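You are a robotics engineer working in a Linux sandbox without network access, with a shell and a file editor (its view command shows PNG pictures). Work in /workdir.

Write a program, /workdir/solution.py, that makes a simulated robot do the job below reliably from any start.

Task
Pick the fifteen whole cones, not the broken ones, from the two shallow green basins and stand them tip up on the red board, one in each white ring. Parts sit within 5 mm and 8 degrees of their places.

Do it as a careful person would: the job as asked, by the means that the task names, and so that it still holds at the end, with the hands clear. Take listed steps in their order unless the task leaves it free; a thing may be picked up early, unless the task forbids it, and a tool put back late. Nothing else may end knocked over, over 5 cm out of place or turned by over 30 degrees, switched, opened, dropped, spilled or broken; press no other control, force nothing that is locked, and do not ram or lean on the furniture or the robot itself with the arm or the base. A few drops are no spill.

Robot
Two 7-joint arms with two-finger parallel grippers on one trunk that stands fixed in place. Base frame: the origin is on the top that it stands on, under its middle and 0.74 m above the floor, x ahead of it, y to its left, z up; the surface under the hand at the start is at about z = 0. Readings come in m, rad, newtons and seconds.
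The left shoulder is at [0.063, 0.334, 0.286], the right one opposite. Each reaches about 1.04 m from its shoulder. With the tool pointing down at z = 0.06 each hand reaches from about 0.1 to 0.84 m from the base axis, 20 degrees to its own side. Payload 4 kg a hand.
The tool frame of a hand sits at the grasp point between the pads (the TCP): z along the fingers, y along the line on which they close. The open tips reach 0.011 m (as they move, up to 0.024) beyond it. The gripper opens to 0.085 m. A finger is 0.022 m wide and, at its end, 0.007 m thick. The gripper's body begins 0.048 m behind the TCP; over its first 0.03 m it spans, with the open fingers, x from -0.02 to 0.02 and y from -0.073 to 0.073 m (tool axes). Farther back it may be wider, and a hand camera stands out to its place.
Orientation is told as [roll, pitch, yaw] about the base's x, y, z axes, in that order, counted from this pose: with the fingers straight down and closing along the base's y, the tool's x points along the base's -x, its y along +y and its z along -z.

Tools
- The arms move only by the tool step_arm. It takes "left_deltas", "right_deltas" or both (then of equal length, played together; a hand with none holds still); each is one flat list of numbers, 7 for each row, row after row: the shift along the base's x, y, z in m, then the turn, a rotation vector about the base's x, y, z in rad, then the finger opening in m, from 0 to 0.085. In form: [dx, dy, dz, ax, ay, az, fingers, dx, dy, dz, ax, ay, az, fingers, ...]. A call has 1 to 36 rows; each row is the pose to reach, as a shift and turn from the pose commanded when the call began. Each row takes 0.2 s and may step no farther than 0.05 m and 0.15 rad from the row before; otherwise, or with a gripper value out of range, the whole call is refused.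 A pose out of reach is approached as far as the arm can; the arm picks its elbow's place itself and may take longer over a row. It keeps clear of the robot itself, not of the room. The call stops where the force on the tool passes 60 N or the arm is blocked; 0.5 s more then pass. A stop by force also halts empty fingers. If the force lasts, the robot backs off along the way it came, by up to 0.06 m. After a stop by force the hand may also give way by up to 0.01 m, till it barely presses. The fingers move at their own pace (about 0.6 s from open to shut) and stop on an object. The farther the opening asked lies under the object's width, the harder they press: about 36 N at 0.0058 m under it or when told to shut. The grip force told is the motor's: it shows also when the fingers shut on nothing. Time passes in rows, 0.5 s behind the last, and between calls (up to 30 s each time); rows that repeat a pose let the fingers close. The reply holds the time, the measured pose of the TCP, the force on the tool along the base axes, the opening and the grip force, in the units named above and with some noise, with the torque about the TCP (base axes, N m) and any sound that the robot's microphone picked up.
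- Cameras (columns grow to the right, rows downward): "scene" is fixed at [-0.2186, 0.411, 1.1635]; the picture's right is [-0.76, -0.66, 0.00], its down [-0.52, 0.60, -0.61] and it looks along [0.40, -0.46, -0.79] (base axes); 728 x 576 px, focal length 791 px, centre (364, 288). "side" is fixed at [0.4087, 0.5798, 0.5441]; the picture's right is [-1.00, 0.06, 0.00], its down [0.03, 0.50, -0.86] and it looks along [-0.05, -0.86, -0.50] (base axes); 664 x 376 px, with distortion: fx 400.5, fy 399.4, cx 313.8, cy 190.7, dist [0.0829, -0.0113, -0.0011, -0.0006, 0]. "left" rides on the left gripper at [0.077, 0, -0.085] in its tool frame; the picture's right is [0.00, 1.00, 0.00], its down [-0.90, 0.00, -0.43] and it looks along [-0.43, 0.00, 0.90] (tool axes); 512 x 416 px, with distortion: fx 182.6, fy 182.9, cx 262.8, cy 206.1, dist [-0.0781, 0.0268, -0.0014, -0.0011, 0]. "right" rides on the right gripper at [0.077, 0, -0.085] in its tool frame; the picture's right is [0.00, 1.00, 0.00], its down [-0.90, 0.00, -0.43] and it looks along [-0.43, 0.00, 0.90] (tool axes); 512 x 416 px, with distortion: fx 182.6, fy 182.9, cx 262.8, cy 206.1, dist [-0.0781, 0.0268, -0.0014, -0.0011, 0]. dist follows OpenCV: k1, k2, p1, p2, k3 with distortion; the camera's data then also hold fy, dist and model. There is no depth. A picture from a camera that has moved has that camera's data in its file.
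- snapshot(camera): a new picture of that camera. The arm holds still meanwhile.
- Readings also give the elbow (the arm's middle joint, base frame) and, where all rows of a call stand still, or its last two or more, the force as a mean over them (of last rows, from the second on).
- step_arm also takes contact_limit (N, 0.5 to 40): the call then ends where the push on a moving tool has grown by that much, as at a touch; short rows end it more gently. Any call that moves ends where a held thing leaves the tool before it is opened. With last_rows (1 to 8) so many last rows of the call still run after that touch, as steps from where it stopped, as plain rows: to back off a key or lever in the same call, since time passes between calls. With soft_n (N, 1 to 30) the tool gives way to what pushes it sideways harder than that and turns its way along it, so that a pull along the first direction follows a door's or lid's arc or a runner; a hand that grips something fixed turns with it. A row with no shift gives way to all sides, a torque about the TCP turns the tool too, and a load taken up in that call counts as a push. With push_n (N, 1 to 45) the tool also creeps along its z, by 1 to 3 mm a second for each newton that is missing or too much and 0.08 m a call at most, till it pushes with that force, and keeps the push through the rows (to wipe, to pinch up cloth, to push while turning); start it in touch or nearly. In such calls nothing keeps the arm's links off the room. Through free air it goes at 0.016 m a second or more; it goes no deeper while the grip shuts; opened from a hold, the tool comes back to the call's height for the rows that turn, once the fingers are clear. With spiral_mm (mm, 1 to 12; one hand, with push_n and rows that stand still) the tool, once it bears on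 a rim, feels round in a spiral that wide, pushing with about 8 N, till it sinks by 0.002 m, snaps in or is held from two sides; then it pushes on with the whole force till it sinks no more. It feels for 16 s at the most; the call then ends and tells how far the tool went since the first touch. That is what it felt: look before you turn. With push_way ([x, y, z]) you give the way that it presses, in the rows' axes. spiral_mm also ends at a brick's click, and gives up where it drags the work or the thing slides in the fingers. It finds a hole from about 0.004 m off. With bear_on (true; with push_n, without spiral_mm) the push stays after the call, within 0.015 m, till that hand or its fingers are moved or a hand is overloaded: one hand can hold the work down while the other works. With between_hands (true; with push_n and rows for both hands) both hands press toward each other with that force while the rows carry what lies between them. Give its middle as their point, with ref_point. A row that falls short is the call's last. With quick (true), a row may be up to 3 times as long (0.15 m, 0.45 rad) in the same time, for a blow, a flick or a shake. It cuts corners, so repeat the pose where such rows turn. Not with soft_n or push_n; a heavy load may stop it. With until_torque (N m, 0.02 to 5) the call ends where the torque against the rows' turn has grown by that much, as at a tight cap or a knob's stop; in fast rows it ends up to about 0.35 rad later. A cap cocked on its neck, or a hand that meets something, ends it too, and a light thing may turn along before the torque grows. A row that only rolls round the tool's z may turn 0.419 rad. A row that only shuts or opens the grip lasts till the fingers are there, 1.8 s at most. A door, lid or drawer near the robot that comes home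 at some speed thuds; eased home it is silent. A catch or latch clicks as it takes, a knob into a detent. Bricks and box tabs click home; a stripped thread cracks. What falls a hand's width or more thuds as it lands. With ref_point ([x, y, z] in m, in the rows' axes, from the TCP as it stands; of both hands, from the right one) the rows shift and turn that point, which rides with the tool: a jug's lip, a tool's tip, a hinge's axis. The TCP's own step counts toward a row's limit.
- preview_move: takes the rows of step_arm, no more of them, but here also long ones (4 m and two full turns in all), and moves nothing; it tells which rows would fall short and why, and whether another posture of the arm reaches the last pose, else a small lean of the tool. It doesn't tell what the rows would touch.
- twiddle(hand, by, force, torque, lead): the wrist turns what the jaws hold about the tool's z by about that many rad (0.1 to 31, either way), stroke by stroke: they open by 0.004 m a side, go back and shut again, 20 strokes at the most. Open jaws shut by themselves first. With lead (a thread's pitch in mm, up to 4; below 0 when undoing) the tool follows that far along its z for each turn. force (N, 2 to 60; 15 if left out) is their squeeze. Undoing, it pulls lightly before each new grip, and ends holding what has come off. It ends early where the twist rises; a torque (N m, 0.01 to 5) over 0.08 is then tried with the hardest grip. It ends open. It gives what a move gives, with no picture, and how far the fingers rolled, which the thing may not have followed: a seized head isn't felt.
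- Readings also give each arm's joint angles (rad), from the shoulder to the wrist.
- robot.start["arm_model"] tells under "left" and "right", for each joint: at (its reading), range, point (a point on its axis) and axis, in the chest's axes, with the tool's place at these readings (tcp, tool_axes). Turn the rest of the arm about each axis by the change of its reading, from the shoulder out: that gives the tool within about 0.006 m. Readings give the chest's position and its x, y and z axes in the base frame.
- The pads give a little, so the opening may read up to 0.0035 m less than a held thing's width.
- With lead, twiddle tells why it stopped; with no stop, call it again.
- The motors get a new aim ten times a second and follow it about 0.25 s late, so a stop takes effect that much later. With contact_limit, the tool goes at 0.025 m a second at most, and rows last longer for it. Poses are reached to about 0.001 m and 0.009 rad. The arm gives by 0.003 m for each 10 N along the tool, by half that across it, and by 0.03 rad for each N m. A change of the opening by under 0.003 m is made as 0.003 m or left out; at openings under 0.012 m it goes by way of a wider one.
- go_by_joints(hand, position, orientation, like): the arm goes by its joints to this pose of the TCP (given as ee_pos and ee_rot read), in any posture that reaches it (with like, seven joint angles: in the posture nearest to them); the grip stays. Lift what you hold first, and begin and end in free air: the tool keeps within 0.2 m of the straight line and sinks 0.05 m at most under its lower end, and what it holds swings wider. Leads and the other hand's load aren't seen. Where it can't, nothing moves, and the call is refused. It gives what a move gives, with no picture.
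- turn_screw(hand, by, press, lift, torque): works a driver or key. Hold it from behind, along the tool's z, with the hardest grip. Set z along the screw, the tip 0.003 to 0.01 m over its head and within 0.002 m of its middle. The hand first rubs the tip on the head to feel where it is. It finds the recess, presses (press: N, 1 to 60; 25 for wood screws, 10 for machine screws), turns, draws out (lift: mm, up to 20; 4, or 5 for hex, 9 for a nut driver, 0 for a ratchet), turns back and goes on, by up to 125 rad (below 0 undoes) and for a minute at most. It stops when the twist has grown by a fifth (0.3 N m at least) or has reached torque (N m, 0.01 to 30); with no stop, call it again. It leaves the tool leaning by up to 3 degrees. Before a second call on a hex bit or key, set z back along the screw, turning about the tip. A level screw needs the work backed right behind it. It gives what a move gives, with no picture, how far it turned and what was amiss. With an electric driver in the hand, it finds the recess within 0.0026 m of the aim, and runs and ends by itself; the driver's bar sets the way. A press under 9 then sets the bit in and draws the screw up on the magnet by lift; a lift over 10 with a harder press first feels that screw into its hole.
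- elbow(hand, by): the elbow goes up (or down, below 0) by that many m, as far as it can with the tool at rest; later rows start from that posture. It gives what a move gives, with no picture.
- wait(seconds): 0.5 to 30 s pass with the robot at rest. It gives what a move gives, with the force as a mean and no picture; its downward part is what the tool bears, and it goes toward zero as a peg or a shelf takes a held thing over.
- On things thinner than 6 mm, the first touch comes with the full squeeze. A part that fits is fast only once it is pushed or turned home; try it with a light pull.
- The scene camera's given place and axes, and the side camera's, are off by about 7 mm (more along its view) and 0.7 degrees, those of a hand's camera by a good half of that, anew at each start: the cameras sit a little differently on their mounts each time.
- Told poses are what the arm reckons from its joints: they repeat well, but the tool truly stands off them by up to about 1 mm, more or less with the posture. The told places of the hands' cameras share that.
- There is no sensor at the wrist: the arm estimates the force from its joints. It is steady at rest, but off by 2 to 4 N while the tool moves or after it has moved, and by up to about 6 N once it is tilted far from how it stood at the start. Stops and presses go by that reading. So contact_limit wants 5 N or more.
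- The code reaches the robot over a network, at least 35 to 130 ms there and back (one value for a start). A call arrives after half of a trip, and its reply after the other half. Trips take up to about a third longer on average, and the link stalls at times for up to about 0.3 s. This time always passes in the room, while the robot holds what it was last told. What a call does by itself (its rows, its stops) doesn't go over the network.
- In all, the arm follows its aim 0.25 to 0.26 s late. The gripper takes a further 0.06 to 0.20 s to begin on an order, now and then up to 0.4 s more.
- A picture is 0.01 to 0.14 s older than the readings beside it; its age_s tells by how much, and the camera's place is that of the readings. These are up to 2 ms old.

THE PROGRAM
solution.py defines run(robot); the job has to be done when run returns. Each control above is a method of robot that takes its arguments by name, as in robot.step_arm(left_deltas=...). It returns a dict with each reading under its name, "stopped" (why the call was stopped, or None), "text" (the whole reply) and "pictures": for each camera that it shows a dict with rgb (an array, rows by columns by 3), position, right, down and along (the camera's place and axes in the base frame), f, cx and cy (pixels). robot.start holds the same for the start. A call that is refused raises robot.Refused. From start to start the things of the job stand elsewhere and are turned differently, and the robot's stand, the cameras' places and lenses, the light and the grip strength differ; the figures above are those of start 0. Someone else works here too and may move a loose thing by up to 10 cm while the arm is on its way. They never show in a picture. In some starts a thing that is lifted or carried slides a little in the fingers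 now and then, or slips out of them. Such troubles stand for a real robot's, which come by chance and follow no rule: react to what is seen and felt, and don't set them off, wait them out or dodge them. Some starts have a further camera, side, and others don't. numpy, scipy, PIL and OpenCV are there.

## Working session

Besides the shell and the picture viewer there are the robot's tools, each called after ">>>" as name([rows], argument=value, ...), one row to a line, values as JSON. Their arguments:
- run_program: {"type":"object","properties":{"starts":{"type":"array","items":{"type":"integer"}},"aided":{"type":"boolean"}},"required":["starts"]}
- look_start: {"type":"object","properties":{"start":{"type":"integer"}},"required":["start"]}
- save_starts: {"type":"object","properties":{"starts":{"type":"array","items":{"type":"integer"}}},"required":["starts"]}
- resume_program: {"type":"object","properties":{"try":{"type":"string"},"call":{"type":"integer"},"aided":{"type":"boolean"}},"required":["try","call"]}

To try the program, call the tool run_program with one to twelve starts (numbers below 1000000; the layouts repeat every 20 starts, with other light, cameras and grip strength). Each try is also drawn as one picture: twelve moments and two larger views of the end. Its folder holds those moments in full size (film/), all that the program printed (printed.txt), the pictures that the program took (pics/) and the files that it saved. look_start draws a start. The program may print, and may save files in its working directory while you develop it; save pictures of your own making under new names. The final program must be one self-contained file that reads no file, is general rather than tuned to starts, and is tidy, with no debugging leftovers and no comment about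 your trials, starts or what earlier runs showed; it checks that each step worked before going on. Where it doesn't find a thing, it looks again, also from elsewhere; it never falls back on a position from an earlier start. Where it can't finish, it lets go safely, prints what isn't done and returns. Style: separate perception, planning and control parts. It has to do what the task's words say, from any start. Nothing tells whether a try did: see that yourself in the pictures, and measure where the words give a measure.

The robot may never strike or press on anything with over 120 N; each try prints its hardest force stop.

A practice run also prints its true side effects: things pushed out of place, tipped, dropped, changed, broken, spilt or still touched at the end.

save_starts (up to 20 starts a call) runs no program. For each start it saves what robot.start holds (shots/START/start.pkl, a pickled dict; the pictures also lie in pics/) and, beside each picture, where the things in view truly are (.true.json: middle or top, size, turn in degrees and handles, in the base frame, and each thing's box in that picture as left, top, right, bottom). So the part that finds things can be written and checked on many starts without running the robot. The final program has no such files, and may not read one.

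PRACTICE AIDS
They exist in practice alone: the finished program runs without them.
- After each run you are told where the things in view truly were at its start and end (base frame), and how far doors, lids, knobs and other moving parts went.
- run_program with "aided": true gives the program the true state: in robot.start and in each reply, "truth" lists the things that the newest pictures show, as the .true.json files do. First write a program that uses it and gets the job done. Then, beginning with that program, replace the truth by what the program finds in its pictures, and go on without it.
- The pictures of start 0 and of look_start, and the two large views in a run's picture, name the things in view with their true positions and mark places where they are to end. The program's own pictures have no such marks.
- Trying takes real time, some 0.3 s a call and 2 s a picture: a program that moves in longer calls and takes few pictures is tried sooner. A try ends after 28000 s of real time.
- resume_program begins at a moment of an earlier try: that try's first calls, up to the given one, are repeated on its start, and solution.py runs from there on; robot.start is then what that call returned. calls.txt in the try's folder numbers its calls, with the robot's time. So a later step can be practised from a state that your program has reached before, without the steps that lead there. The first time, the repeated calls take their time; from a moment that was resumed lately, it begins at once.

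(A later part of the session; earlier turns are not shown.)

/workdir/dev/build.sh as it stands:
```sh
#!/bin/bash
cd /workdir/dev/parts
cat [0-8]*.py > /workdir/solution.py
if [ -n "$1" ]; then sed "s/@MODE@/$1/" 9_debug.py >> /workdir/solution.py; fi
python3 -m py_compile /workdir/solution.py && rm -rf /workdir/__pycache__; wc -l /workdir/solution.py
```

```bash
cd /workdir; cat dev/parts/3_plan.py dev/parts/4_hand.py
```

```text
class Room:
    """A height map of all that the hand may not touch, each thing widened by a margin."""
    ORIGIN = np.array([-0.5, -1.2])
    CELL = 0.001

    def __init__(self, world, margin, without=None):
        self.map = np.zeros((1400, 2200), np.float32)
        behind = self.ORIGIN[0] + np.arange(len(self.map)) * self.CELL + margin + 0.01 - world.leaflet
        slope = np.clip(behind * LEAFLET_SLOPE, 0, LEAFLET_HEIGHT + margin)
        self.map[:] = np.where(behind > LEAFLET_DEPTH, 9, slope)[:, None]
        self.map[:, :self.cells(np.array([0, world.wall + margin]))[1]] = 9
        self.add(np.zeros(2), 0.14, lambda xy: np.select([norm(xy) < 0.07, norm(xy) < 0.095], [9, 0.125]))
        if world.board:
            others = self.map[self.cells(np.array([0.12, 0]))[0]:, self.cells(np.array([0, world.span[1]]))[1]:]
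            np.maximum(others, 0.075, out=others)
            self.add(world.board.centre, 0.15, lambda xy: BOARD_TOP * world.board.covers(xy + world.board.centre, margin))
        for basin in world.basins:
            self.add(basin, 0.15, lambda xy: np.interp(norm(xy) + margin, *BASIN_PROFILE) * (norm(xy) < BASIN_RADIUS + margin))
        for cone in world.cones:
            if cone is not without:
                self.add(cone.spot, 0.06, lambda xy: self.cone_top(cone, xy, margin))

    @staticmethod
    def cone_top(cone, xy, margin):
        if cone.standing:
            inside = CONE_RADIUS + margin - norm(xy)
            return (cone.floor + np.minimum(inside / np.tan(TAPER), cone.length)) * (inside > 0)
        along, across = np.moveaxis(xy @ turn(2, cone.yaw)[:2, :2], -1, 0)
        radius = cone_radius(np.clip(along - margin, 0, None))
        inside = (along > -margin - 0.0015) & (along < cone.length + margin) & (np.abs(across) < radius + margin)
        return (cone.floor + 2 * radius) * inside

    def cells(self, xy):
        return np.clip((xy - self.ORIGIN) / self.CELL + 0.5, 0, np.array(self.map.shape) - 1).astype(np.int32)

    def add(self, centre, reach, height):
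        low, high = self.cells(centre - reach), self.cells(centre + reach)
        window = self.map[low[0]:high[0], low[1]:high[1]]
        window[:] = np.maximum(window, height(self.ORIGIN + grid(low, high, 1) * self.CELL - centre))

    def gap(self, points):
        """The least height above the map among each set of points."""
        cells = self.cells(points[..., :2])
        return (points[..., 2] - self.map[cells[..., 0], cells[..., 1]]).min(axis=-1)


@lru_cache
def hand_points(opening):
    """Points on the fingers and on the rest of the hand, in the tool's axes."""
    def surface(boxes, step):
        points = []
        for box in boxes:
            lines = [np.linspace(a, b, int(np.ceil((b - a) / step)) + 1) for a, b in box]
            block = np.stack(np.meshgrid(*lines, indexing="ij"), -1).reshape(-1, 3)
            points.append(block[np.isclose(block[..., None], box).any(axis=(1, 2))])
        return np.vstack(points + [part * [1, -1, 1] for part in points])

    pad, h = (-PAD_HALF, PAD_HALF), opening / 2
    fingers = [(pad, (h, h + FINGER_TIP), (0.017, PAD_END)),
               (pad, (h, h + 0.0135), (-0.014, 0.017)),
               ((-0.015, 0.015), (h, h + 0.034), (-0.035, -0.014))]
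    body = [((-0.02, 0.02), (0, h + 0.045), (-0.05, -0.035)),
            ((-0.02, 0.02), (0, 0.069), (-0.085, -0.05)),
            ((-0.02, 0.02), (0, 0.045), (-0.1, -0.085)),
            ((-0.038, 0.038), (0, 0.038), (-0.14, -0.1)),
            ((-0.047, 0.047), (0, 0.047), (-0.2, -0.14)),
            ((-0.055, -0.031), (0, 0.019), (-0.122, -0.084)),
            ((0.035, 0.088), (0, 0.019), (-0.116, -0.0835)),
            ((0.088, 0.098), (0, 0.019), (-0.116, -0.092)),
            ((0.035, 0.08), (0, 0.046), (-0.17, -0.134))]
    return surface(fingers, 0.005), surface(body, 0.014)


def placed(points, poses):
    return poses[..., None, :3] + points @ np.swapaxes(tool_axes(poses), -1, -2)


class Clearance:
    """Judges how well the hand keeps clear of everything but one cone."""

    def __init__(self, world, without=None):
        self.wide, self.easy, self.tight = (Room(world, margin, without) for margin in (0.008, 0.004, 0.0015))

    def cost(self, poses, opening):
        """0 with ample room, more with little room, and infinite where the hand would touch."""
        fingers, body = hand_points(opening)
        cost = np.full(len(poses), np.inf)
        free = np.flatnonzero(self.wide.gap(placed(body, poses)) > 0.004)
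        points = placed(fingers, poses[free])
        lower = np.where(fingers[:, 2] > 0.01, 0.0005, 0.003)[:, None] * UP
        cost[free] = np.select([self.easy.gap(points - lower) > 0, self.tight.gap(points - lower / 2) > 0], [0, 1.5], np.inf)
        return cost


@dataclass(eq=False)
class Grip:
    """A way to hold a cone. `upright` tells whether the cone is put down standing."""
    cone: Cone
    pose: np.ndarray
    opening: float
    width: float
    upright: bool
    cost: float

    def pose_for(self, cone):
        """Where the tool is when the cone in this grip has that other place, or places."""
        motion = cone.axes @ self.cone.axes.T
        return tool_pose(cone.base + motion @ (self.pose[:3] - self.cone.base), motion @ tool_axes(self.pose))


def grip_on(cone, axes, along, offset, opening, gap, upright, cost):
    """The grip that has the point `along` the cone's axis at `offset` (tool x and y), and the tips
    `gap` above the floor. None if the pads wouldn't reach well round the cone."""
    anchor = cone.base + along * cone.axes[:, 0]
    position = anchor - axes[:, :2] @ offset
    lowest = position[2] + axes[2, 2] * PAD_END - np.abs(axes[2, :2]) @ [PAD_HALF, opening / 2 + FINGER_TIP]
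    position = position + axes[:, 2] * (cone.floor + gap - lowest) / axes[2, 2]
    if (anchor - position) @ axes[:, 2] > PAD_END - 0.0022:
        return None
    steps = np.arange(0, CONE_LENGTH, 0.0005)
    axis = (cone.base + steps[:, None] * cone.axes[:, 0] - position) @ axes
    thickest = steps[(np.abs(axis[:, 0]) < PAD_HALF) & (axis[:, 2] < PAD_END)][0]
    return Grip(cone, tool_pose(position, axes), opening, 2 * cone_radius(thickest), upright, cost)


def raising_grips(cone):
    """Grips on a lying cone that lean far over its tip and leave its base free to be stood on.
    The slant is the angle between the fingers and the cone's axis."""
    for (slant, cost), opening in product(((41 * DEG, 0), (46 * DEG, 0.3), (37 * DEG, 0.3)), (0.032, 0.026)):
        corner = 0.0015 + 2 * PAD_HALF * np.sin(slant)
        along = corner + (cone_radius(corner) - FLOOR_GAP) / np.tan(slant)
        axes = turn(2, cone.yaw + np.pi) @ turn(1, slant - np.pi / 2 - TAPER) @ FINGERS_DOWN
        yield grip_on(cone, axes, along, [-PAD_HALF, 0], opening, FLOOR_GAP, True, cost + 80 * (0.032 - opening))


def shifting_grips(cone, along=0.002):
    """Steep grips on the thick end of a lying cone, to lay it down elsewhere."""
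    for lean, roll, flip, (opening, aside) in product((0, 15, -15, 28, -28), (0, 6, -6, 11, -11), (0, np.pi),
                                                      ((0.032, 0), (0.026, 0), (0.028, 0.002), (0.028, -0.002))):
        axes = cone.axes @ turn(0, roll * DEG) @ turn(1, lean * DEG - TAPER) @ turn(2, flip) @ FINGERS_DOWN
        offset = np.cos(flip) * np.array([0.004 if lean > 0 else -0.004, aside])
        cost = abs(lean) / 60 + abs(roll) / 12 + 80 * (0.032 - opening) + 200 * abs(aside)
        yield grip_on(cone, axes, along, offset, opening, FLOOR_GAP, False, cost)


def crowded_grips(cone):
    """The same grips farther along a cone whose thick end has too little room round it."""
    for along in (-0.003, 0.009, 0.016):
        yield from shifting_grips(cone, along)


def steep_grips(cone, lean):
    """Grips from above on a standing cone, from all sides."""
    for heading in np.arange(24) * 15:
        axes = turn(2, heading * DEG) @ turn(1, lean * DEG) @ FINGERS_DOWN
        opening = 0.025 if cone.floor == BOARD_TOP else 0.032
        yield grip_on(cone, axes, 0.012, [0, 0], opening, 0.008 - abs(lean) * 1e-4, True, 0.0)


STEEP_FAMILIES = [partial(steep_grips, lean=lean) for lean in (0, -10, 10, -20, 20, -28, 28)]


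def release_opening(grip):
    return round(grip.width + (0.005 if grip.cone.standing else 0.011), 3)


def hovering(pose):
    return at_height(pose, np.maximum(pose[..., 2], HOVER))


class Planner:
    """Chooses grips, places and routes for one arm. A route is a list of stops, each a pose with its
    joint angles, between which the joints move evenly. It ends hovering over the pose that it is for."""
    SWIVELS = np.array([0, 0.35, -0.35, 0.7, -0.7])
    DETOURS = np.array([(0, lift, 0, fold, 0, -lift - fold, 0) for lift, fold in (
        (0, 0), (-0.08, 0.03), (-0.2, 0.1), (-0.25, 0.4), (0.05, -0.35), (-0.45, 0.3), (-0.55, 0.7), (-0.2, -0.3))])
    BALL_SKIN = LINK_RADIUS * np.array([(0, 0, -1), (1, 0, -0.5), (-1, 0, -0.5), (0, 1, -0.5), (0, -1, -0.5)])
    UNDER_LOAD = np.array([(x, y, -0.03) for x, y in product((-0.02, 0, 0.02), repeat=2)])

    def __init__(self, arm, q, world, other_balls, failures=()):
        self.arm, self.q, self.world = arm, q, world
        self.other_balls, self.failures = other_balls, failures
        self.room = Room(world, 0.012)

    # --- postures and routes ---

    def arm_blocked(self, q):
        """Whether the arm comes too near the room, the other arm or its own column."""
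        balls = self.arm.balls(q)
        to_room = self.room.gap(balls[..., 3:10, None, :] + self.BALL_SKIN).min(axis=-1)
        to_other = norm(balls[..., None, :] - self.other_balls).min(axis=(-1, -2))
        hand = balls[..., 8:, :] - self.arm.shoulder
        at_column = ((norm(hand[..., :2]) < 0.14) & (hand[..., 2] < 0.12)).any(axis=-1)
        return (to_room < 0.01) | (to_other < 2.6 * LINK_RADIUS) | at_column

    def hand_blocked(self, poses):
        """Whether the hand or what it may hold comes too near the room for a move through the air."""
        fingers, body = hand_points(0.035)
        points = placed(np.vstack([fingers[::7], body[::2]]), poses)
        return np.minimum(self.room.gap(points), self.room.gap(poses[..., None, :3] + self.UNDER_LOAD)) < 0.016

    def postures(self, poses):
        """For each pose, the best joint angles to hover over it and their cost; infinite if there are none."""
        q, fine = self.arm.posture(np.stack([hovering(poses), poses])[:, :, None], self.SWIVELS)
        fine = fine.all(axis=0)
        fine[fine] = ~self.arm_blocked(q[:, fine]).any(axis=0)
        cost = self.arm.strain(q).max(axis=0) + self.SWIVELS ** 2 + 0.25 * np.abs(q[0] - self.q).max(axis=-1)
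        cost = np.where(fine, cost, np.inf)
        return q[0, np.arange(len(poses)), cost.argmin(axis=1)], cost.min(axis=1)

    def routes_to(self, pose, q, loaded):
        """The free routes to this posture, direct or by one detour, best first."""
        vias = (self.q + q) / 2 + self.DETOURS
        legs = np.stack([np.linspace(self.q, vias, 16, axis=1), np.linspace(vias, q, 16, axis=1)], axis=1)
        tracks = legs.reshape(len(vias), -1, 7)
        paths = self.arm.pose(tracks)
        hit = self.arm_blocked(tracks) | self.hand_blocked(paths)
        hit[:, :10] &= ~np.logical_and.accumulate(hit[:, :10], axis=1)
        fine = ~hit.any(axis=1) & self.arm.allows(vias)
        fine[0] &= self.runs_straight(paths[0])
        fine[1:] &= self.runs_straight(paths[1:, :16]) & self.runs_straight(paths[1:, 16:])
        cost = norm(self.DETOURS)
        if loaded:
            standing = np.reshape([cone.spot for cone in self.world.cones if cone.standing], (-1, 2))
            cost = cost + 3 * (norm(paths[..., None, :2] - standing) < 0.04).any(axis=-1).mean(axis=-1)
        return [[(paths[i, 16], vias[i])] * bool(i) + [(hovering(pose), q)] for i in ranked(np.where(fine, cost, np.inf))]

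    @staticmethod
    def runs_straight(path):
        """Whether a path keeps as near to a straight line as the robot asks of a move by the joints."""
        line = np.linspace(path[..., 0, :3], path[..., -1, :3], path.shape[-2], axis=-2)
        dip = line[..., 2].min(axis=-1) - path[..., 2].min(axis=-1)
        return (norm(path[..., :3] - line).max(axis=-1) < 0.18) & (dip < 0.04)

    def choices(self, poses, costs, room_cost, loaded=False):
        """The poses that are in reach and have room, best first: (index, routes)."""
        if not len(poses):
            return
        q, awkwardness = self.postures(poses)
        costs = costs + awkwardness
        for failed in self.failures:
            costs += 2 * ((norm(poses[:, :2] - failed[:2]) < 0.01) & (norm(wrap(poses[:, 3:] - failed[3:])) < 0.15))
        order = ranked(costs)
        for batch in np.split(order, np.arange(200, len(order), 200)) if len(order) else ():
            for index in batch[ranked(costs[batch] + room_cost(batch))][:20]:
                if routes := self.routes_to(poses[index], q[index], loaded):
                    yield index, routes

    def in_air(self, poses, costs):
        for index, routes in self.choices(poses, costs, lambda batch: np.where(self.hand_blocked(poses[batch]), np.inf, 0)):
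            yield poses[index], routes

    def looks(self, target, distance, headings):
        """Poses from which the camera sees the target from above and the routes there, best first."""
        tilts = np.array([(0, 0), (0, 15), (0, -15), (15, 0), (-15, 0), (0, 27), (0, -27)]) * DEG
        poses = np.array([(0, 0, 0, heading, *tilt) for heading in headings for tilt in tilts])
        poses[:, :3] = with_height(target, 0.0) - tool_axes(poses) @ [0.065, 0, distance - 0.085]
        return self.in_air(hovering(poses), 7 * norm(poses[:, 4:]))

    def rests(self):
        """Poses in which the hand is high up and out of the way and the routes there, best first."""
        side = np.sign(self.arm.shoulder[1])
        angles = np.array(list(product(side * np.array([45, 25, 0]) * DEG, np.arange(8) * 45 * DEG)))
        xy = self.arm.shoulder[:2] + 0.26 * direction(angles[:, 0])
        poses = np.column_stack([with_height(xy, 0.4), angles[:, 1], np.zeros((len(xy), 2))])
        return self.in_air(poses, -3 * side * angles[:, 0])

    # --- grips and places ---

    def picks(self, cone, family, to_ring):
        """Grips on the cone with which it can be taken to a place, and the routes to them, best first."""
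        grips = [grip for grip in family(cone) if grip]
        poses, clearance = np.array([grip.pose for grip in grips]), Clearance(self.world, cone)

        def room_cost(batch):
            return np.concatenate([clearance.cost(poses[i:i + 1], grips[i].opening) for i in batch])

        choices = self.choices(poses, np.array([grip.cost for grip in grips]), room_cost)
        for index, routes in islice(choices, 6):
            onward = copy(self)
            onward.q = routes[0][-1][1]
            if next(onward.places(grips[index], to_ring, clearance), None):
                yield grips[index], routes

    def free_spots(self, held):
        """Spots of the bare table near the board with room round them."""
        world = self.world
        y = world.board.centre[1]
        spots = grid((0.14, y - 0.3), (world.leaflet - 0.035, y + 0.3), 0.02).reshape(-1, 2)
        free = world.in_job_area(spots) & ~world.board.covers(spots, 0.04)
        for basin in world.basins:
            free &= norm(spots - basin) > BASIN_RADIUS + 0.04
        for cone in world.cones:
            free &= (norm(spots - cone.middle[:2]) > 0.06) | (cone is held)
        return spots[free]

    def free_rings(self, held):
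        rings = self.world.board.rings
        others = [cone.hull()[:, :2] for cone in self.world.cones if cone is not held]
        return rings[norm(rings[:, None] - np.vstack(others + [(9, 9)])).min(axis=1) > CONE_RADIUS + 0.008]

    def places(self, grip, to_ring, clearance):
        """Where to put a held cone down and the routes there, best first."""
        world, source = self.world, grip.cone
        spots = self.free_rings(source) if to_ring else self.free_spots(source)
        if not to_ring:
            preference = 3 * norm(spots - source.spot) + 3 * norm(spots - world.board.centre)
            preference += 20 * np.clip(np.abs(norm(spots - self.arm.shoulder[:2]) - 0.45) - 0.15, 0, None)
        elif source.floor == BOARD_TOP:
            preference = 150 * norm(spots - source.spot)
        else:
            along, back = world.board.along_rows(spots)
            preference = 10 * along - 150 * back
        yaws = np.arange(24) * 15 * DEG + (world.board.yaw + source.yaw - grip.pose[3]) * to_ring
        spots, yaws, costs = np.repeat(spots, 24, axis=0), np.tile(yaws, len(spots)), np.repeat(preference, 24)
        if not grip.upright:
            spots = spots - 0.02 * direction(yaws)
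        targets = Cone(spots, BOARD_TOP if to_ring else 0.0, grip.upright, yaws)
        needs = [(grip.pose_for(targets), release_opening(grip))]
        if not grip.upright:
            following = next(raising_grips(source))
            needs.append((following.pose_for(targets), following.opening))
            costs = costs + self.postures(needs[1][0])[1]

        def room_cost(batch):
            return sum(clearance.cost(poses[batch], opening) for poses, opening in needs)

        for index, routes in self.choices(needs[0][0], costs, room_cost, loaded=True):
            yield replace(targets, spot=spots[index], yaw=yaws[index]), routes

    def way_back(self, grip):
        """The place that a held cone was taken from and the routes there, if it is still free."""
        poses, clearance = grip.pose[None], Clearance(self.world)
        for _, routes in self.choices(poses, np.zeros(1), lambda batch: clearance.cost(poses[batch], release_opening(grip))):
            yield grip.cone, routes

# =============================================================================================
# Control: one hand's moves, grips and pictures
# =============================================================================================

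SQUEEZE = 0.0035  # how far the opening asked lies under the cone's width


class Hand:
    """Drives one arm and checks that each move and grip came out as asked."""

    def __init__(self, robot, name):
        self.robot, self.name = robot, name
        self.arm = Arm(name, robot.start)
        self.reading = robot.start
        self.asked = min(self.width, 0.085)
        self.grip = None  # the grip on the cone that is held
        self.mount, self.grey, self.calibrated = None, None, False

    def read(self, key):
        return np.array(self.reading[f"{self.name}_{key}"])

    @property
    def pose(self):
        axes = Rotation.from_euler("xyz", self.read("ee_rot")).as_matrix() @ TOLD_ZERO
        return tool_pose(self.read("ee_pos"), axes)

    @property
    def q(self):
        return self.read("joint angles")

    @property
    def width(self):
        return float(self.read("grip_width"))

    def look(self):
        picture = self.robot.snapshot(camera=self.name)["pictures"][self.name]
        if self.mount is None:
            self.mount = told_mount(picture, self.pose)
        load = self.grip and (self.grip.cone.hull() - self.grip.pose[:3]) @ tool_axes(self.grip.pose)
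        return View(picture, self.pose, self.width, self.mount, self.grey, load)

    def arrived(self, goal):
        if self.reading["stopped"]:
            raise Trouble(f"the {self.name} hand was stopped on its way ({self.reading['stopped']})")
        if norm(self.pose[:3] - goal[:3]) > 0.006:
            raise Trouble(f"the {self.name} hand fell short of its way")

    def follow(self, route):
        """Follows a route by the joints as far as the robot agrees to. Returns the number of stops reached."""
        for reached, (pose, q) in enumerate(route):
            orientation = Rotation.from_matrix(tool_axes(pose) @ TOLD_ZERO.T).as_euler("xyz")
            try:
                self.reading = self.robot.go_by_joints(hand=self.name, position=pose[:3].tolist(),
                                                       orientation=orientation.tolist(), like=q.tolist())
            except self.robot.Refused:
                return reached
            self.arrived(pose)
        return len(route)

    def step(self, poses, **options):
        """Moves through poses near the present one, and tells whether the robot stopped short."""
        here = self.pose
        turns = Rotation.from_matrix(tool_axes(poses) @ tool_axes(here).T).as_rotvec()
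        rows = np.column_stack([poses[:, :3] - here[:3], turns, np.full(len(poses), self.asked)])
        self.reading = self.robot.step_arm(**{f"{self.name}_deltas": rows.ravel().tolist()}, **options)
        return bool(self.reading["stopped"])

    def rise(self, height=HOVER):
        here = self.pose
        if here[2] < height - 0.005:
            heights = np.r_[here[2] + 0.003, np.arange(here[2] + 0.012, height, 0.025), height]
            self.step(at_height(here, np.minimum(heights, height)))
            self.arrived(at_height(here, height))

    def sink(self, goal, beyond=0.0):
        """Goes straight down to the goal, or a little beyond, until something is touched.
        Returns how far above the goal the tool ended."""
        for limit in (6, 8):
            above = self.pose[2] - goal[2]
            slow = np.arange(min(above - 0.001, 2 * beyond), -beyond - 1e-6, -0.001) if beyond else [0.0]
            heights = np.r_[np.arange(above - 0.001, slow[0], -0.01), slow] if len(slow) else [-beyond]
            touched = self.step(raised(goal, np.array(heights)), contact_limit=limit)
            if not touched or self.pose[2] - goal[2] < 0.004:
                break
        return self.pose[2] - goal[2]

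    def set_fingers(self, opening):
        if opening != self.asked:
            self.asked = opening
            self.step(self.pose[None])

    def holds(self):
        squeeze = self.width - self.asked
        return squeeze > 0.002 or (squeeze > 0.0005 and self.read("finger_force") > 1.5)

    def close_on(self, grip):
        self.set_fingers(grip.width - SQUEEZE)
        if not self.holds() or self.width > grip.width + 0.004:
            width = self.width
            self.set_fingers(grip.opening)
            raise Trouble(f"the fingers closed to {width:.4f} m, not on a cone of {grip.width:.4f} m")
        self.grip = grip

    def keep_hold(self):
        """Follows up on a cone that has slid to a thinner place, and tells whether it is still held."""
        if self.grip and self.holds() and self.width - self.asked < SQUEEZE / 2:
            self.set_fingers(max(self.asked - SQUEEZE, 0.0))
        if not self.holds():
            self.grip = None
        return bool(self.grip)

    def release(self):
        self.set_fingers(release_opening(self.grip))
        self.grip = None
```

```bash
cd /workdir; cat dev/parts/1_see.py dev/parts/2_kin.py
```

```text
# =============================================================================================
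# Perception: the board, the basins, the leaflet and the cones in the hand cameras' pictures
# =============================================================================================

EDGE_BLUR = 2.5  # px
CONE_HUE = np.array([0.06, 0.085])


def told_mount(picture, pose):
    """The camera's turn (a rotation vector) and place in the tool's frame, as the picture tells them."""
    tool = tool_axes(pose)
    axes = np.array([picture[key] for key in ("right", "down", "along")]) @ tool
    return np.r_[Rotation.from_matrix(axes).as_rotvec(), (picture["position"] - pose[:3]) @ tool]


class View:
    """One picture of a hand camera, placed by the tool's pose and with the colour cast taken out."""

    def __init__(self, picture, pose, opening, mount, grey, load=None):
        self.tcp, self.tool = pose[:3], tool_axes(pose)
        self.focal = np.array([picture["f"], picture.get("fy", picture["f"])])
        self.centre = np.array([picture["cx"], picture["cy"]])
        self.dist = np.array(picture.get("dist", np.zeros(5)))
        self.remount(mount)
        self.open = self.clear_of_fingers(picture["rgb"].shape[:2], opening)
        if load is not None:
            self.open &= ~grown(self.outline(self.tcp + load @ self.tool.T), 14)
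        self.raw = cv2.GaussianBlur(picture["rgb"].astype(np.float32), (0, 0), 0.6)
        self.grey = commonest_grey(self.raw[self.open]) if grey is None else grey
        self.rgb = self.raw / np.maximum(self.grey, 1).astype(np.float32)
        self.light = self.rgb.mean(axis=2)
        self.hue = -np.diff(self.rgb, axis=2) / (3 * self.light[..., None] + 0.1)
        warm, yellow = np.moveaxis(self.hue, 2, 0)
        self.green = (warm < -0.1) & (yellow > 0.08)
        self.red = (warm > 0.12) & (yellow < 0.015)
        self.tan = (np.abs(warm - 0.03) < 0.11) & (yellow > 0.045) & (yellow + 1.5 * warm > 0.09)
        self.tan &= (self.light > 0.2) & self.open

    def remount(self, mount):
        self.axes = Rotation.from_rotvec(mount[:3]).as_matrix() @ self.tool.T
        self.position = self.tcp + self.tool @ mount[3:]

    def clear_of_fingers(self, shape, opening):
        """Mask of what lies ahead of the fingertips or between the pads."""
        half = opening / 2 - 0.001
        corners = np.array([(PAD_HALF, -half, PAD_END), (PAD_HALF, half, PAD_END),
                            (-PAD_HALF, half, -0.032), (-PAD_HALF, -half, -0.032)])
        gap = self.project(self.tcp + corners @ self.tool.T).round().astype(np.int32)
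        gap[:2, 1] -= 8
        mask = np.zeros(shape, np.uint8)
        mask[:gap[:2, 1].min() + 1] = 1
        return cv2.fillConvexPoly(mask, gap, 1) > 0

    def outline(self, points):
        """Mask of the convex body with these points."""
        corners = cv2.convexHull(self.project(points).round().astype(np.int32))
        return cv2.fillConvexPoly(np.zeros(self.open.shape, np.uint8), corners, 1) > 0

    def distorted(self, flat):
        k1, k2, p1, p2, k3 = self.dist
        x, y = flat[..., 0], flat[..., 1]
        r2 = np.minimum(x * x + y * y, 3.5)
        skew = np.stack([2 * p1 * x * y + p2 * (r2 + 2 * x * x), p1 * (r2 + 2 * y * y) + 2 * p2 * x * y], -1)
        return flat * (1 + r2 * (k1 + r2 * (k2 + r2 * k3)))[..., None] + skew

    def project(self, points):
        seen = (points - self.position) @ self.axes.T
        flat = np.clip(seen[..., :2] / np.maximum(seen[..., 2:], 1e-3), -4, 4)
        return self.distorted(flat) * self.focal + self.centre

    def on_plane(self, pixels, z):
        """Where the rays through these pixels meet the level plane at height z."""
        wanted = flat = (pixels - self.centre) / self.focal
        for _ in range(6):
            flat = flat + wanted - self.distorted(flat)
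        rays = with_height(flat, 1.0) @ self.axes
        return self.position[:2] + rays[..., :2] * (z - self.position[2]) / np.minimum(rays[..., 2:], -1e-3)

    def sample(self, image, points):
        """The image's values at points of the room; zero where they are out of the picture."""
        pixels = self.project(points).astype(np.float32).reshape(len(points), -1, 2)
        values = cv2.remap(image.astype(np.float32), pixels, None, cv2.INTER_LINEAR)
        return values.reshape(points.shape[:-1] + image.shape[2:])

    def shows(self, points):
        return self.sample(self.open, points) > 0.9

    def tan_share(self):
        """How much of each pixel has the cones' colour rather than that of its surroundings."""
        near = grown(self.tan, 3)
        plain = (~near & self.open).astype(np.float32)[..., None]
        around = cv2.GaussianBlur(np.dstack([self.hue * plain, plain]), (0, 0), 3)
        ground = around[..., :2] / (around[..., 2:] + 1e-9)
        contrast = CONE_HUE - ground
        paling = ground / np.sqrt(dot(ground, ground) + 0.05 ** 2)[..., None]  # as white marks and gloss do
        telling = contrast - paling * dot(contrast, paling)[..., None]
        share = dot(self.hue - ground, telling) / (dot(contrast, telling) + 1e-4)
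        return np.clip(np.where(self.tan, np.maximum(share, 0.8), share), 0, 1) * near


def commonest_grey(colours):
    pale = np.ptp(colours, axis=1) < 0.35 * colours.mean(axis=1)
    return np.median(colours[pale] if pale.any() else colours, axis=0)


def grown(mask, by):
    disc = cv2.getStructuringElement(cv2.MORPH_ELLIPSE, (2 * by + 1,) * 2)
    return cv2.dilate(mask.astype(np.uint8), disc) > 0


def pixels_of(mask):
    return np.argwhere(mask)[:, ::-1].astype(float)


class RingMarks:
    """The pixels of the white dashes on the board, each with the ring that it is nearest to."""

    def __init__(self, view, board):
        ridge = cv2.morphologyEx(view.rgb[..., 1], cv2.MORPH_TOPHAT, np.ones((7, 7), np.uint8))
        contrast = ridge / (view.rgb[..., 1] - ridge + 0.1)
        marks = (contrast > 0.35) & grown(view.red, 2) & ~grown(view.tan, 2) & ~grown(~view.open, 4)
        marks[marks] = board.covers(view.on_plane(pixels_of(marks), BOARD_TOP), -0.008)
        self.view, self.pixels, self.weights = view, pixels_of(marks), np.minimum(contrast[marks], 1.0)
        local = board.local(view.on_plane(self.pixels, BOARD_TOP))
        self.rings = RING_GRID[norm(local[:, None] - RING_GRID).argmin(axis=1)]

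    def misses(self, board):
        return norm(self.view.on_plane(self.pixels, BOARD_TOP) - board.place(self.rings)) - RING_RADIUS


def fit_rings(all_marks, board, mount=()):
    """The board's pose that suits the marks best. If a mount is given, the camera's is fitted too."""
    def misses(values):
        for marks in all_marks if len(mount) else ():
            marks.view.remount(values[3:])
        parts = [marks.weights * marks.misses(Board(values[:2], values[2])) for marks in all_marks]
        return 1000 * np.concatenate(parts + [(values - first) / 20])

    first = np.r_[board.centre, board.yaw, mount]
    values = least_squares(misses, first, loss="soft_l1", x_scale=0.01).x
    misses(values)
    return Board(values[:2], values[2]), values[3:]


def fit_board(views, board):
    for _ in range(2):
        board, _ = fit_rings([RingMarks(view, board) for view in views], board)
    return board


def board_agrees(view, board):
    """Whether the rings and the red of the board are where this pose of it puts them."""
    misses = RingMarks(view, board).misses(board)
    if len(misses) < 30 or np.mean(np.abs(misses) < 0.0035) < 0.7:
        return False
    xy = board.place(grid(-BOARD_HALF - 0.03, BOARD_HALF + 0.03, 0.003))
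    points = with_height(xy, BOARD_TOP)
    red = view.sample(view.red, points) > 0.5
    bare = view.sample(~grown(view.tan | ~view.open, 4), points) > 0.5
    plain = board.covers(xy, -0.012) & (np.abs(norm(xy[..., None, :] - board.rings) - RING_RADIUS) > 0.005).all(axis=-1)
    astray = (red & ~board.covers(xy, 0.005)) | (~red & plain)
    return np.sum(astray & bare) < 0.06 * np.sum(red & bare)


def find_board(view):
    """The red board that this picture shows whole, or None."""
    xy = grid(view.position[:2] - 0.6, view.position[:2] + 0.6, 0.003)
    red = view.sample(grown(view.red, 1) & view.open, with_height(xy, BOARD_TOP)) > 0.5
    count, labels, stats, _ = cv2.connectedComponentsWithStats(red.astype(np.uint8))
    for label in [i for i in range(1, count) if stats[i, cv2.CC_STAT_AREA] > 1000]:
        centre, sides, angle = cv2.minAreaRect(xy[labels == label].astype(np.float32))
        if np.abs(np.sort(sides)[::-1] - 2 * BOARD_HALF).max() < 0.03:
            board = fit_board([view], Board(np.array(centre), (angle + 90 * (sides[1] > sides[0])) * DEG))
            if board_agrees(view, board):
                return board
    return None


def fit_mount(views, mount):
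    """The board's pose and the camera's mount from pictures of the whole board, or None if they disagree."""
    pairs = [(view, board) for view in views if (board := find_board(view))]
    if len(pairs) < 3:
        return None
    first = pairs[0][1]
    marks = [RingMarks(view, replace(board, yaw=first.yaw + wrap(2 * (board.yaw - first.yaw)) / 2)) for view, board in pairs]
    board, mount = fit_rings(marks, first, mount)
    agreed = all(norm(fit_board([view], board).centre - board.centre) < 0.0015 for view, _ in pairs)
    return (board, mount) if agreed else None


def table_grey(view, board):
    xy = grid(board.centre - 0.16, board.centre + 0.16, 0.005)
    points = with_height(xy[board.covers(xy, 0.05) & ~board.covers(xy, 0.015)], 0.0)
    bare = view.shows(points) & (view.sample(view.green | view.red, points) < 0.1)
    return np.median(view.sample(view.raw, points)[bare], axis=0)


def find_basins(view):
    """The centres of the green basins of which this picture shows a good part of the rim."""
    green = cv2.morphologyEx((view.green & view.open).astype(np.uint8), cv2.MORPH_OPEN, np.ones((3, 3)))
    inner = cv2.erode(view.open.astype(np.uint8), np.ones((7, 7)), borderValue=0) > 0
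    basins = []
    for contour in cv2.findContours(green, cv2.RETR_EXTERNAL, cv2.CHAIN_APPROX_NONE)[0]:
        pixels = contour[inner[contour[:, 0, 1], contour[:, 0, 0]], 0]
        if len(pixels) < 80:
            continue
        rim = view.on_plane(pixels.astype(float), BASIN_HEIGHT)
        middle = view.on_plane(contour[:, 0].mean(axis=0), BASIN_HEIGHT)
        trials = grid(middle - 0.14, middle + 0.14, 0.007).reshape(-1, 2)
        votes = (np.abs(norm(rim[::3] - trials[:, None]) - BASIN_RADIUS) < 0.005).sum(axis=1)
        fit = least_squares(lambda centre: norm(rim - centre) - BASIN_RADIUS, trials[votes.argmax()],
                            loss="cauchy", f_scale=0.002)
        arc = (rim - fit.x)[np.abs(fit.fun) < 0.004]
        if len(np.unique(np.floor(np.arctan2(*arc.T) / (10 * DEG)))) >= 13:
            basins.append(fit.x)
    return basins


def find_leaflet(views, board):
    """The x of the leaflet's foot behind the board: the first straight step from table to white
    paper that all the pictures show in the same place. Without one it is taken to be near."""
    edge = board.corners()[:, 0].max()
    xy = grid((edge + 0.02, -0.08), (edge + 0.32, 0.081), 0.002)
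    feet = []
    for skew in np.linspace(-0.16, 0.16, 9):
        points = with_height(xy @ [[1, 0], [skew, 1]] + (0, board.centre[1]), 0.0)
        steps = []
        for view in views:
            light, seen = view.sample(view.light, points), view.shows(points)
            steps.append((light[5:] > 1.2 * light[:-5]) & seen[5:] & seen[:-5])
        rows = np.flatnonzero(np.all(steps, axis=0).mean(axis=1) > 0.7)
        if len(rows):
            feet.append(xy[rows[0] + 3, 0, 0])
    return min(feet) - 0.015 if feet else edge + 0.09


class Silhouettes:
    """Explains the cone-coloured parts of one or more pictures by the outlines of cones."""

    def __init__(self, views, world):
        self.views, self.world = views, world
        self.tan = [view.tan_share() for view in views]
        self.usable = [view.open & ~self.board_sides(view) for view in views]
        self.cones = []

    def board_sides(self, view):
        """Mask of the board's wooden sides, which have much the colour of the cones."""
        mask = np.zeros(view.open.shape, np.uint8)
        corners = self.world.board.corners()
        for a, b in zip(corners, np.roll(corners, -1, axis=0)):
            if (view.position[:2] - a) @ ((a + b) / 2 - self.world.board.centre) > 0:
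                edge = np.linspace(a, b, 12)
                side = np.vstack([with_height(edge, 0.0), with_height(edge[::-1], BOARD_TOP)])
                cv2.fillPoly(mask, [view.project(side).round().astype(np.int32)], 1)
        return grown(mask, 2)

    @staticmethod
    def cover(view, cone, pixels):
        points = view.project(cone.hull())
        outline = points[cv2.convexHull(points.astype(np.float32), returnPoints=False)[:, 0]]
        edges = np.roll(outline, -1, axis=0) - outline
        normals = edges[:, ::-1] * [1, -1] / (norm(edges)[:, None] + 1e-9)
        outside = (pixels @ normals.T - (outline * normals).sum(axis=1)).max(axis=1)
        return np.clip(0.5 - outside / EDGE_BLUR, 0, 1)

    def patches(self, cones):
        """For each picture: the pixels around these cones, their colour, and what others explain."""
        points = np.vstack([cone.hull() for cone in cones])
        for view, tan, usable in zip(self.views, self.tan, self.usable):
            pixels = pixels_of(grown(view.outline(points), 6) & usable)
            for basin in self.world.basins:
                across = norm(view.on_plane(pixels, BASIN_HEIGHT) - basin)
                if norm(cones[0].spot - basin) < BASIN_RADIUS:
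                    pixels = pixels[across < BASIN_PROFILE[0][1]]
                elif not cones[0].standing:
                    pixels = pixels[across > BASIN_RADIUS]
            taken = np.zeros(len(pixels))
            for other in self.cones:
                if norm(other.spot - cones[0].spot) < 0.12:
                    taken = np.maximum(taken, self.cover(view, other, pixels))
            yield view, pixels, tan[tuple(pixels.astype(int).T[::-1])], taken

    def misfit(self, cone, patches):
        return np.concatenate([np.maximum(self.cover(view, cone, pixels), taken) - tan
                               for view, pixels, tan, taken in patches])

    def gain(self, cone, patches):
        """How much better the pictures are explained with the cone, in pixels."""
        return sum(np.sum((taken - tan) ** 2) for _, _, tan, taken in patches) - np.sum(self.misfit(cone, patches) ** 2)

    def refined(self, cone, patches):
        def moved(change):
            yaw = cone.yaw + change[2] * 0.05 * (not cone.standing)
            swing = (direction(cone.yaw) - direction(yaw)) * cone.length / 3
            return replace(cone, spot=cone.spot + change[:2] / 1000 + swing, yaw=yaw)

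        fit = least_squares(lambda values: np.r_[self.misfit(moved(values - 10), patches), 0.05 * (values - 10)],
                            np.full(3, 10.0), diff_step=0.01, xtol=2e-3, max_nfev=15)
        return moved(fit.x - 10)

    def convincing(self, cone):
        """Whether most of the cone is in the pictures, and has the cones' colour there."""
        patches = list(self.patches([cone]))
        own = [self.cover(view, cone, pixels) * (1 - taken) for view, pixels, _, taken in patches]
        areas = [cv2.contourArea(cv2.convexHull(view.project(cone.hull()).astype(np.float32))) for view in self.views]
        seen = max(part.sum() / (area + 1) for part, area in zip(own, areas))
        return seen > 0.6 and self.gain(cone, patches) > 0.45 * sum(np.sum(part ** 2) for part in own)

    @staticmethod
    def lying_guesses(xy, floor, whole):
        """Cones lying in all directions with their thick end here."""
        return [Cone(xy - 0.009 * direction(yaw), floor, False, yaw, whole) for yaw in np.arange(12) * 30 * DEG]

    def guesses(self, view, pixel):
        """Cones of each kind whose thick end is at this pixel."""
        floor = self.world.floor_at(view.on_plane(pixel, 0.014))
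        xy = view.on_plane(pixel, floor + 0.008)
        standing = [Cone(view.on_plane(pixel, floor + z), floor, True) for z in (0.0, 0.008, 0.016)]
        stumps = [] if floor == BOARD_TOP else self.lying_guesses(xy, floor, False)
        return standing, self.lying_guesses(xy, floor, True), stumps

    def best_of(self, kinds):
        """The cone that suits the pictures best, starting from the best few guesses of each kind."""
        def merit(cone):
            unlikely = cone.standing and cone.floor == BASIN_FLOOR
            return self.gain(cone, patches) * (0.85 if unlikely else 1)

        patches = list(self.patches([cone for kind in kinds for cone in kind]))
        starts = [cone for kind in kinds for cone in sorted(kind, key=merit)[-3:]]
        return max((self.refined(cone, patches) for cone in starts), key=merit)

    def confirm(self, expected):
        """Refits the expected cones. Returns for each what was found in its place, or None."""
        found = {}
        self.cones = list(expected)
        for cone in expected:
            self.cones.remove(cone)
            fitted = self.refined(cone, list(self.patches([cone])))
            found[cone] = fitted if self.convincing(fitted) else None
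            self.cones.append(found[cone] or cone)
        return found

    def identify(self, cone):
        """One of the known cones, or the broken cone in its place if that suits the pictures better."""
        self.cones.remove(cone)
        thick_end = (cone.base + 0.009 * cone.axes[:, 0])[:2]
        self.cones.append(self.best_of([[cone], self.lying_guesses(thick_end, cone.floor, False)]))
        return self.cones[-1]

    def discover(self, wanted):
        """Finds cones for the blobs that are still unexplained, where wanted(xy) holds."""
        known = len(self.cones)
        for view, tan, usable in zip(self.views, self.tan, self.usable):
            blobs = (tan > 0.5) & usable
            everywhere = pixels_of(blobs)
            blobs[blobs] = wanted(view.on_plane(everywhere, 0.014))
            unexplained = blobs.astype(np.uint8)
            for cone in self.cones:
                unexplained[view.outline(cone.hull())] = 0
            while True:
                _, thickness, _, pixel = cv2.minMaxLoc(cv2.distanceTransform(unexplained, cv2.DIST_L2, 5))
                pixel = np.array(pixel, float)
                depth = (with_height(view.on_plane(pixel, 0.014), 0.014) - view.position) @ view.axes[2]
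                if thickness < 2.5:
                    break
                if thickness * depth / view.focal[0] > 0.0045:
                    cone = self.best_of(self.guesses(view, pixel))
                    if self.convincing(cone):
                        self.cones.append(cone)
                        unexplained[view.outline(cone.hull())] = 0
                cv2.circle(unexplained, tuple(int(v) for v in pixel), int(thickness) + 1, 0, -1)
        return self.cones[known:]

# =============================================================================================
# Planning: the arm, the room it moves in, and the choice of grips and paths
# =============================================================================================

JOINT_MARGIN = np.array([0.15, 0.15, 0.15, 0.04, 0.15, 0.06, 0.15])
LEAST_BEND = 0.3
LINK_RADIUS = 0.055
FLOOR_GAP = 0.002  # between the fingertips and the floor under a lying cone
HOVER = 0.11  # height of the TCP at which the hand and a held cone clear all the job's things


class Arm:
    """Kinematics of one arm. All methods take any number of leading dimensions."""

    def __init__(self, name, start):
        model = start["arm_model"][name]
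        chest = np.array(start["chest axes"])
        self.name = name
        self.at = np.array(model["at"])
        self.points = np.array(model["point"] + [model["tcp"]]) @ chest + start["chest position"]
        self.axes = np.array(model["axis"]) @ chest
        self.axes /= norm(self.axes)[:, None]
        self.tool = (np.array(model["tool_axes"]) @ chest).T
        self.cross = -np.cross(self.axes[:, None], np.eye(3))
        self.low, self.high = np.array(model["range"]).T + [JOINT_MARGIN, -JOINT_MARGIN]
        self.low[[3, 5]] = LEAST_BEND
        points, axes, self.tool_upright = self.frames(np.zeros(7))
        self.signs = np.sign(axes[np.arange(7), [2, 1, 2, 1, 2, 1, 2]])
        self.shoulder = with_height(points[0, :2], points[1, 2])
        self.upper, self.fore, self.hand = np.diff(points[[1, 3, 5, 7], 2])

    def frames(self, q):
        """The joints' points followed by the TCP, the joints' axes, and the tool's axes."""
        change = (q - self.at)[..., None, None]
        spins = np.eye(3) + np.sin(change) * self.cross + (1 - np.cos(change)) * (self.cross @ self.cross)
        whole = np.broadcast_to(np.eye(3), q.shape[:-1] + (3, 3))
        points, axes = [np.broadcast_to(self.points[0], q.shape[:-1] + (3,))], []
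        for i in range(7):
            axes.append(whole @ self.axes[i])
            whole = whole @ spins[..., i, :, :]
            points.append(points[-1] + whole @ (self.points[i + 1] - self.points[i]))
        return np.stack(points, axis=-2), np.stack(axes, axis=-2), whole @ self.tool

    def pose(self, q):
        points, _, tool = self.frames(q)
        return tool_pose(points[..., 7, :], tool)

    def allows(self, q):
        return ((q > self.low) & (q < self.high)).all(axis=-1)

    def strain(self, q):
        """0 while all joints are well inside their ranges, rising toward the ends."""
        room = np.minimum(q - self.low, self.high - q)
        return (np.clip(1 - room / 0.35, 0, None) ** 2).sum(axis=-1)

    def posture(self, pose, swivel):
        """Joint angles for a pose with the elbow swung from its highest place, and if they exist."""
        tool = tool_axes(pose)
        line = pose[..., :3] - self.hand * tool[..., 2] - self.shoulder
        reach = norm(line)[..., None]
        line = line / reach
        ahead = (self.upper ** 2 - self.fore ** 2 + reach ** 2) / (2 * reach)
        aside = np.sqrt(np.clip(self.upper ** 2 - ahead ** 2, 0, None))
        top = UP - line[..., 2:] * line
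        top /= norm(top)[..., None] + 1e-9
        swivel = np.asarray(swivel)[..., None]
        upper = ahead * line + aside * (np.cos(swivel) * top + np.sin(swivel) * np.cross(line, top))
        fore = reach * line - upper

        def aim(frame, vector):
            x, y, z = np.moveaxis((vector[..., None, :] @ frame)[..., 0, :], -1, 0)
            about, bend = np.arctan2(y, x), np.arctan2(np.hypot(x, y), z)
            return about, bend, frame @ turn(2, about) @ turn(1, bend)

        q1, q2, frame = aim(np.eye(3), upper)
        q3, q4, frame = aim(frame, fore)
        back = np.abs(q3) > np.pi / 2
        q1, q2, q3 = wrap(q1 + np.pi * back), np.where(back, -q2, q2), wrap(q3 + np.pi * back)
        q5, q6, frame = aim(frame, tool[..., 2])
        rest = np.swapaxes(frame, -1, -2) @ tool @ self.tool_upright.T
        q7 = np.arctan2(rest[..., 1, 0], rest[..., 0, 0])
        q = np.stack([q1, q2, q3, q4, q5, q6, q7], axis=-1) * self.signs
        return q, self.allows(q) & (aside[..., 0] > 0)

    def balls(self, q):
        """Centres of balls of LINK_RADIUS that cover the arm from the upper arm to the fingers, and the camera."""
        points, _, tool = self.frames(q)
        shoulder, elbow, wrist, tcp = (points[..., i, :] for i in (1, 3, 5, 7))
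        links = [(shoulder, elbow, (0.3, 0.5, 0.7, 0.85)), (elbow, wrist, (0, 0.25, 0.5, 0.75)),
                 (wrist, tcp, (0, 0.2, 0.4, 0.65, 0.85))]
        camera = tcp + tool @ [0.055, 0, -0.12]
        return np.stack([a + s * (b - a) for a, b, shares in links for s in shares] + [camera], axis=-2)
```

```bash
cd /workdir; cat dev/parts/9_debug.py dev/st.py; ls; ls runs 2>/dev/null | tail -20
```

```text
# ---- development only ----
import pickle, time, traceback, sys
MODE = "@MODE@"
LOG = []
class Spy:
    def __init__(self, robot):
        self._r = robot; self.start = robot.start; self.Refused = robot.Refused; self.n = 0; self.t = 0; self.truth = []
    def __getattr__(self, name):
        f = getattr(self._r, name)
        def g(**kw):
            try: r = f(**kw)
            except self.Refused as e:
                say0('    refused', name, str(e)[-60:]); LOG.append(dict(kind='refused', n=self.n, kw=kw, text=str(e))); raise
            self.n += 1; self.t = r.get('t', self.t)
            if r.get('stopped') and ('contact_limit' not in kw or 'left the' in r['stopped']): say0(f'[{self.n}] STOP', name, r['stopped'])
            if r.get('sound') or 'sound' in r.get('text', '').lower(): say0(f'[{self.n}] SOUND', r.get('sound'), [l for l in r['text'].split('\n') if 'ound' in l])
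            if name == 'snapshot': self.truth = r.get('truth', []); self.pic = r['pictures'][kw['camera']]
            if name != 'snapshot' and name != 'preview_move':
                LOG.append(dict(kind=name, n=self.n, kw=kw, reply={k: v for k, v in r.items() if k not in ('pictures', 'truth')}))
            return r
        return g
def _trace(cls, name, after):
    f = getattr(cls, name)
    def g(self, *a, **k):
        r = f(self, *a, **k); after(self, r, *a, **k); return r
    setattr(cls, name, g)
def mm(v): return np.round(np.array(v) * 1000, 1)
def near(spy, p):
    T = [t for t in spy.truth if 'cone' in t['name'] and 'leaf' not in t['name']]
    if not T: return ''
    t = min(T, key=lambda t: norm(t['centre'] - p)); return f"err {mm(p - t['centre'])} {t['name'][0]} tilt {t['tilt']}"
def _look(h, v):
    p = dict(h.robot.pic); p['rgb'] = cv2.imencode('.png', p['rgb'])[1]
    LOG.append(dict(kind='look', n=h.robot.n, hand=h.name, pic=p, pose=h.pose, width=h.width, load=h.grip and (h.grip.cone.hull() - h.grip.pose[:3]) @ tool_axes(h.grip.pose), mount=h.mount, grey=h.grey,
                    truth=h.robot.truth, world=dump(JOB.world), by=[f.name for f in traceback.extract_stack()[-6:-2]]))
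def dump(w):
    return dict(board=w.board and (w.board.centre, w.board.yaw), basins=list(w.basins), leaflet=w.leaflet, wall=w.wall,
                cones=[(c.spot, c.floor, c.standing, c.yaw, c.whole) for c in w.cones])
_trace(Hand, 'look', _look)
TRACE = open('trace.txt', 'w')
_print = print
def say0(*a): _print(*a, file=TRACE, flush=True)
def print(*a, **k): say0('##', *a); _print(f'[{JOB.robot.n}]', *a)
def say(o, *a): say0(f"[{o.robot.n} {o.robot.t:.0f}s]", *a)
def _survey(j, r):
    w = j.world; LOG.append(dict(kind='world', n=j.robot.n, world=dump(w), q={h.name: h.q for h in (j.hand, j.idle)}, hand=j.hand.name))
    say(j, 'survey', mm(w.board.centre), round(w.board.yaw / DEG, 1), mm(w.basins).tolist(), round(w.leaflet, 3), 'whole', sum(c.whole for c in w.cones),
        'broken', sum(not c.whole for c in w.cones), 'standing', sum(c.standing for c in w.cones), [float(mm(w.ring_miss(c))) for c in w.cones if c.standing])
    if MODE == 'survey': raise StopIteration
MOST_SURVEYS = 2 if MODE == 'survey' else 12 if MODE == 'full' else MOST_SURVEYS
_trace(Job, 'survey', _survey)
_trace(Job, 'calibrate', lambda j, r: say(j, 'mount', j.hand.name, mm(j.hand.mount), j.hand.grey.round()))
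def _close(h, r, g):
    say(h, h.name[0], 'pick', 'S' if g.cone.standing else 'R' if g.upright else 'T', mm(g.cone.middle[:2]), (g.pose[3:] / DEG).round(),
        'w', mm(g.width), mm(h.width), h.read('finger_force'), near(h.robot, g.cone.middle))
_trace(Hand, 'close_on', _close)
_trace(Hand, 'sink', lambda h, r, goal, beyond=0: beyond and say(h, '   down', mm(goal[:2]), (goal[3:] / DEG).round(), mm(r), 'w', mm(h.width), h.read('finger_force'), h.read('wrist_force')))
def true_miss(spy):
    B = [t for t in spy.truth if t['name'] == 'ring board']
    if not B: return None
    rings = Board(np.array(B[0]['centre'][:2]), B[0]['yaw'] * DEG).rings
    return [round(1000 * float(norm(rings - t['centre'][:2]).min()), 1) for t in spy.truth if t['name'] == 'whole cone' and t['centre'][2] > .028]
_trace(Job, 'change_hands', lambda j, r: say(j, 'HAND', j.hand.name))
_trace(Job, 'put', lambda j, r, *a: j.world.cones[-1].floor == BOARD_TOP and say(j, '   miss', mm(j.world.ring_miss(j.world.cones[-1])), near(j.robot, j.world.cones[-1].middle)))
def run(robot):
    global JOB
    t0 = time.time(); c0 = time.process_time()
    JOB = Job(Spy(robot))
    try:
        JOB.work(); JOB.finish()
    except StopIteration: pass
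    except Exception: say0(traceback.format_exc()); print('CRASH', traceback.format_exc()[-120:])
    print('real', round(time.time() - t0), 'cpu', round(time.process_time() - c0), 'robot', JOB.robot.t, 'moves', JOB.moves)
    pickle.dump(LOG, open('log.pkl', 'wb'))
import re,sys,glob,numpy as np
for d in sorted(sum((glob.glob(f'/workdir/runs/{a}*/trace.txt') for a in sys.argv[1:]),[])):
    T=open(d).read().split('\n'); name=d.split('/')[-2]
    seq='';W={k:[] for k in 'TRS'};dn={k:[] for k in 'TRS'};dw={k:[] for k in 'TRS'};miss=[];k=None;ref=0
    for l in T:
        if ' pick ' in l:
            k=l.split(' pick ')[1][0]; seq+=k; w=float(l.split(' w ')[1].split()[1]); W[k].append(w)
        elif '   down' in l: dn[k].append(float(l.split(' w ')[0].split()[-1])); dw[k].append(float(l.split(' w ')[1].split()[0])-w)
        elif '   miss' in l: miss.append(float(l.split('miss')[1].split()[0]))
        elif 'HAND' in l: seq+='|'+l.split()[-1][0]
        elif 'Looking' in l: seq+='!'
        elif 'survey' in l: seq+='@'
        elif 'refused' in l: ref+=1
    r=lambda v:(min(v),max(v)) if v else None
    print(name,seq.replace('TRS','.'),'ref',ref,'miss',r(miss),'wR',r(W['R']),'dw',[round(min(dw[k]+[0]),1) for k in 'TRS'],'down',[r(dn[k]) for k in 'TRS'])
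dev
pics
runs
shots
solution.py
start0
012_start36
012_start37
012_start38
012_start39
012_start41
012_start42
013_start30
013_start41
014_start31
014_start32
014_start33
014_start34
014_start35
014_start36
014_start37
014_start38
014_start39
014_start42
014_start43
014_start44
```

```bash
cd /workdir; dev/build.sh full
```

```text
1534 /workdir/solution.py
```

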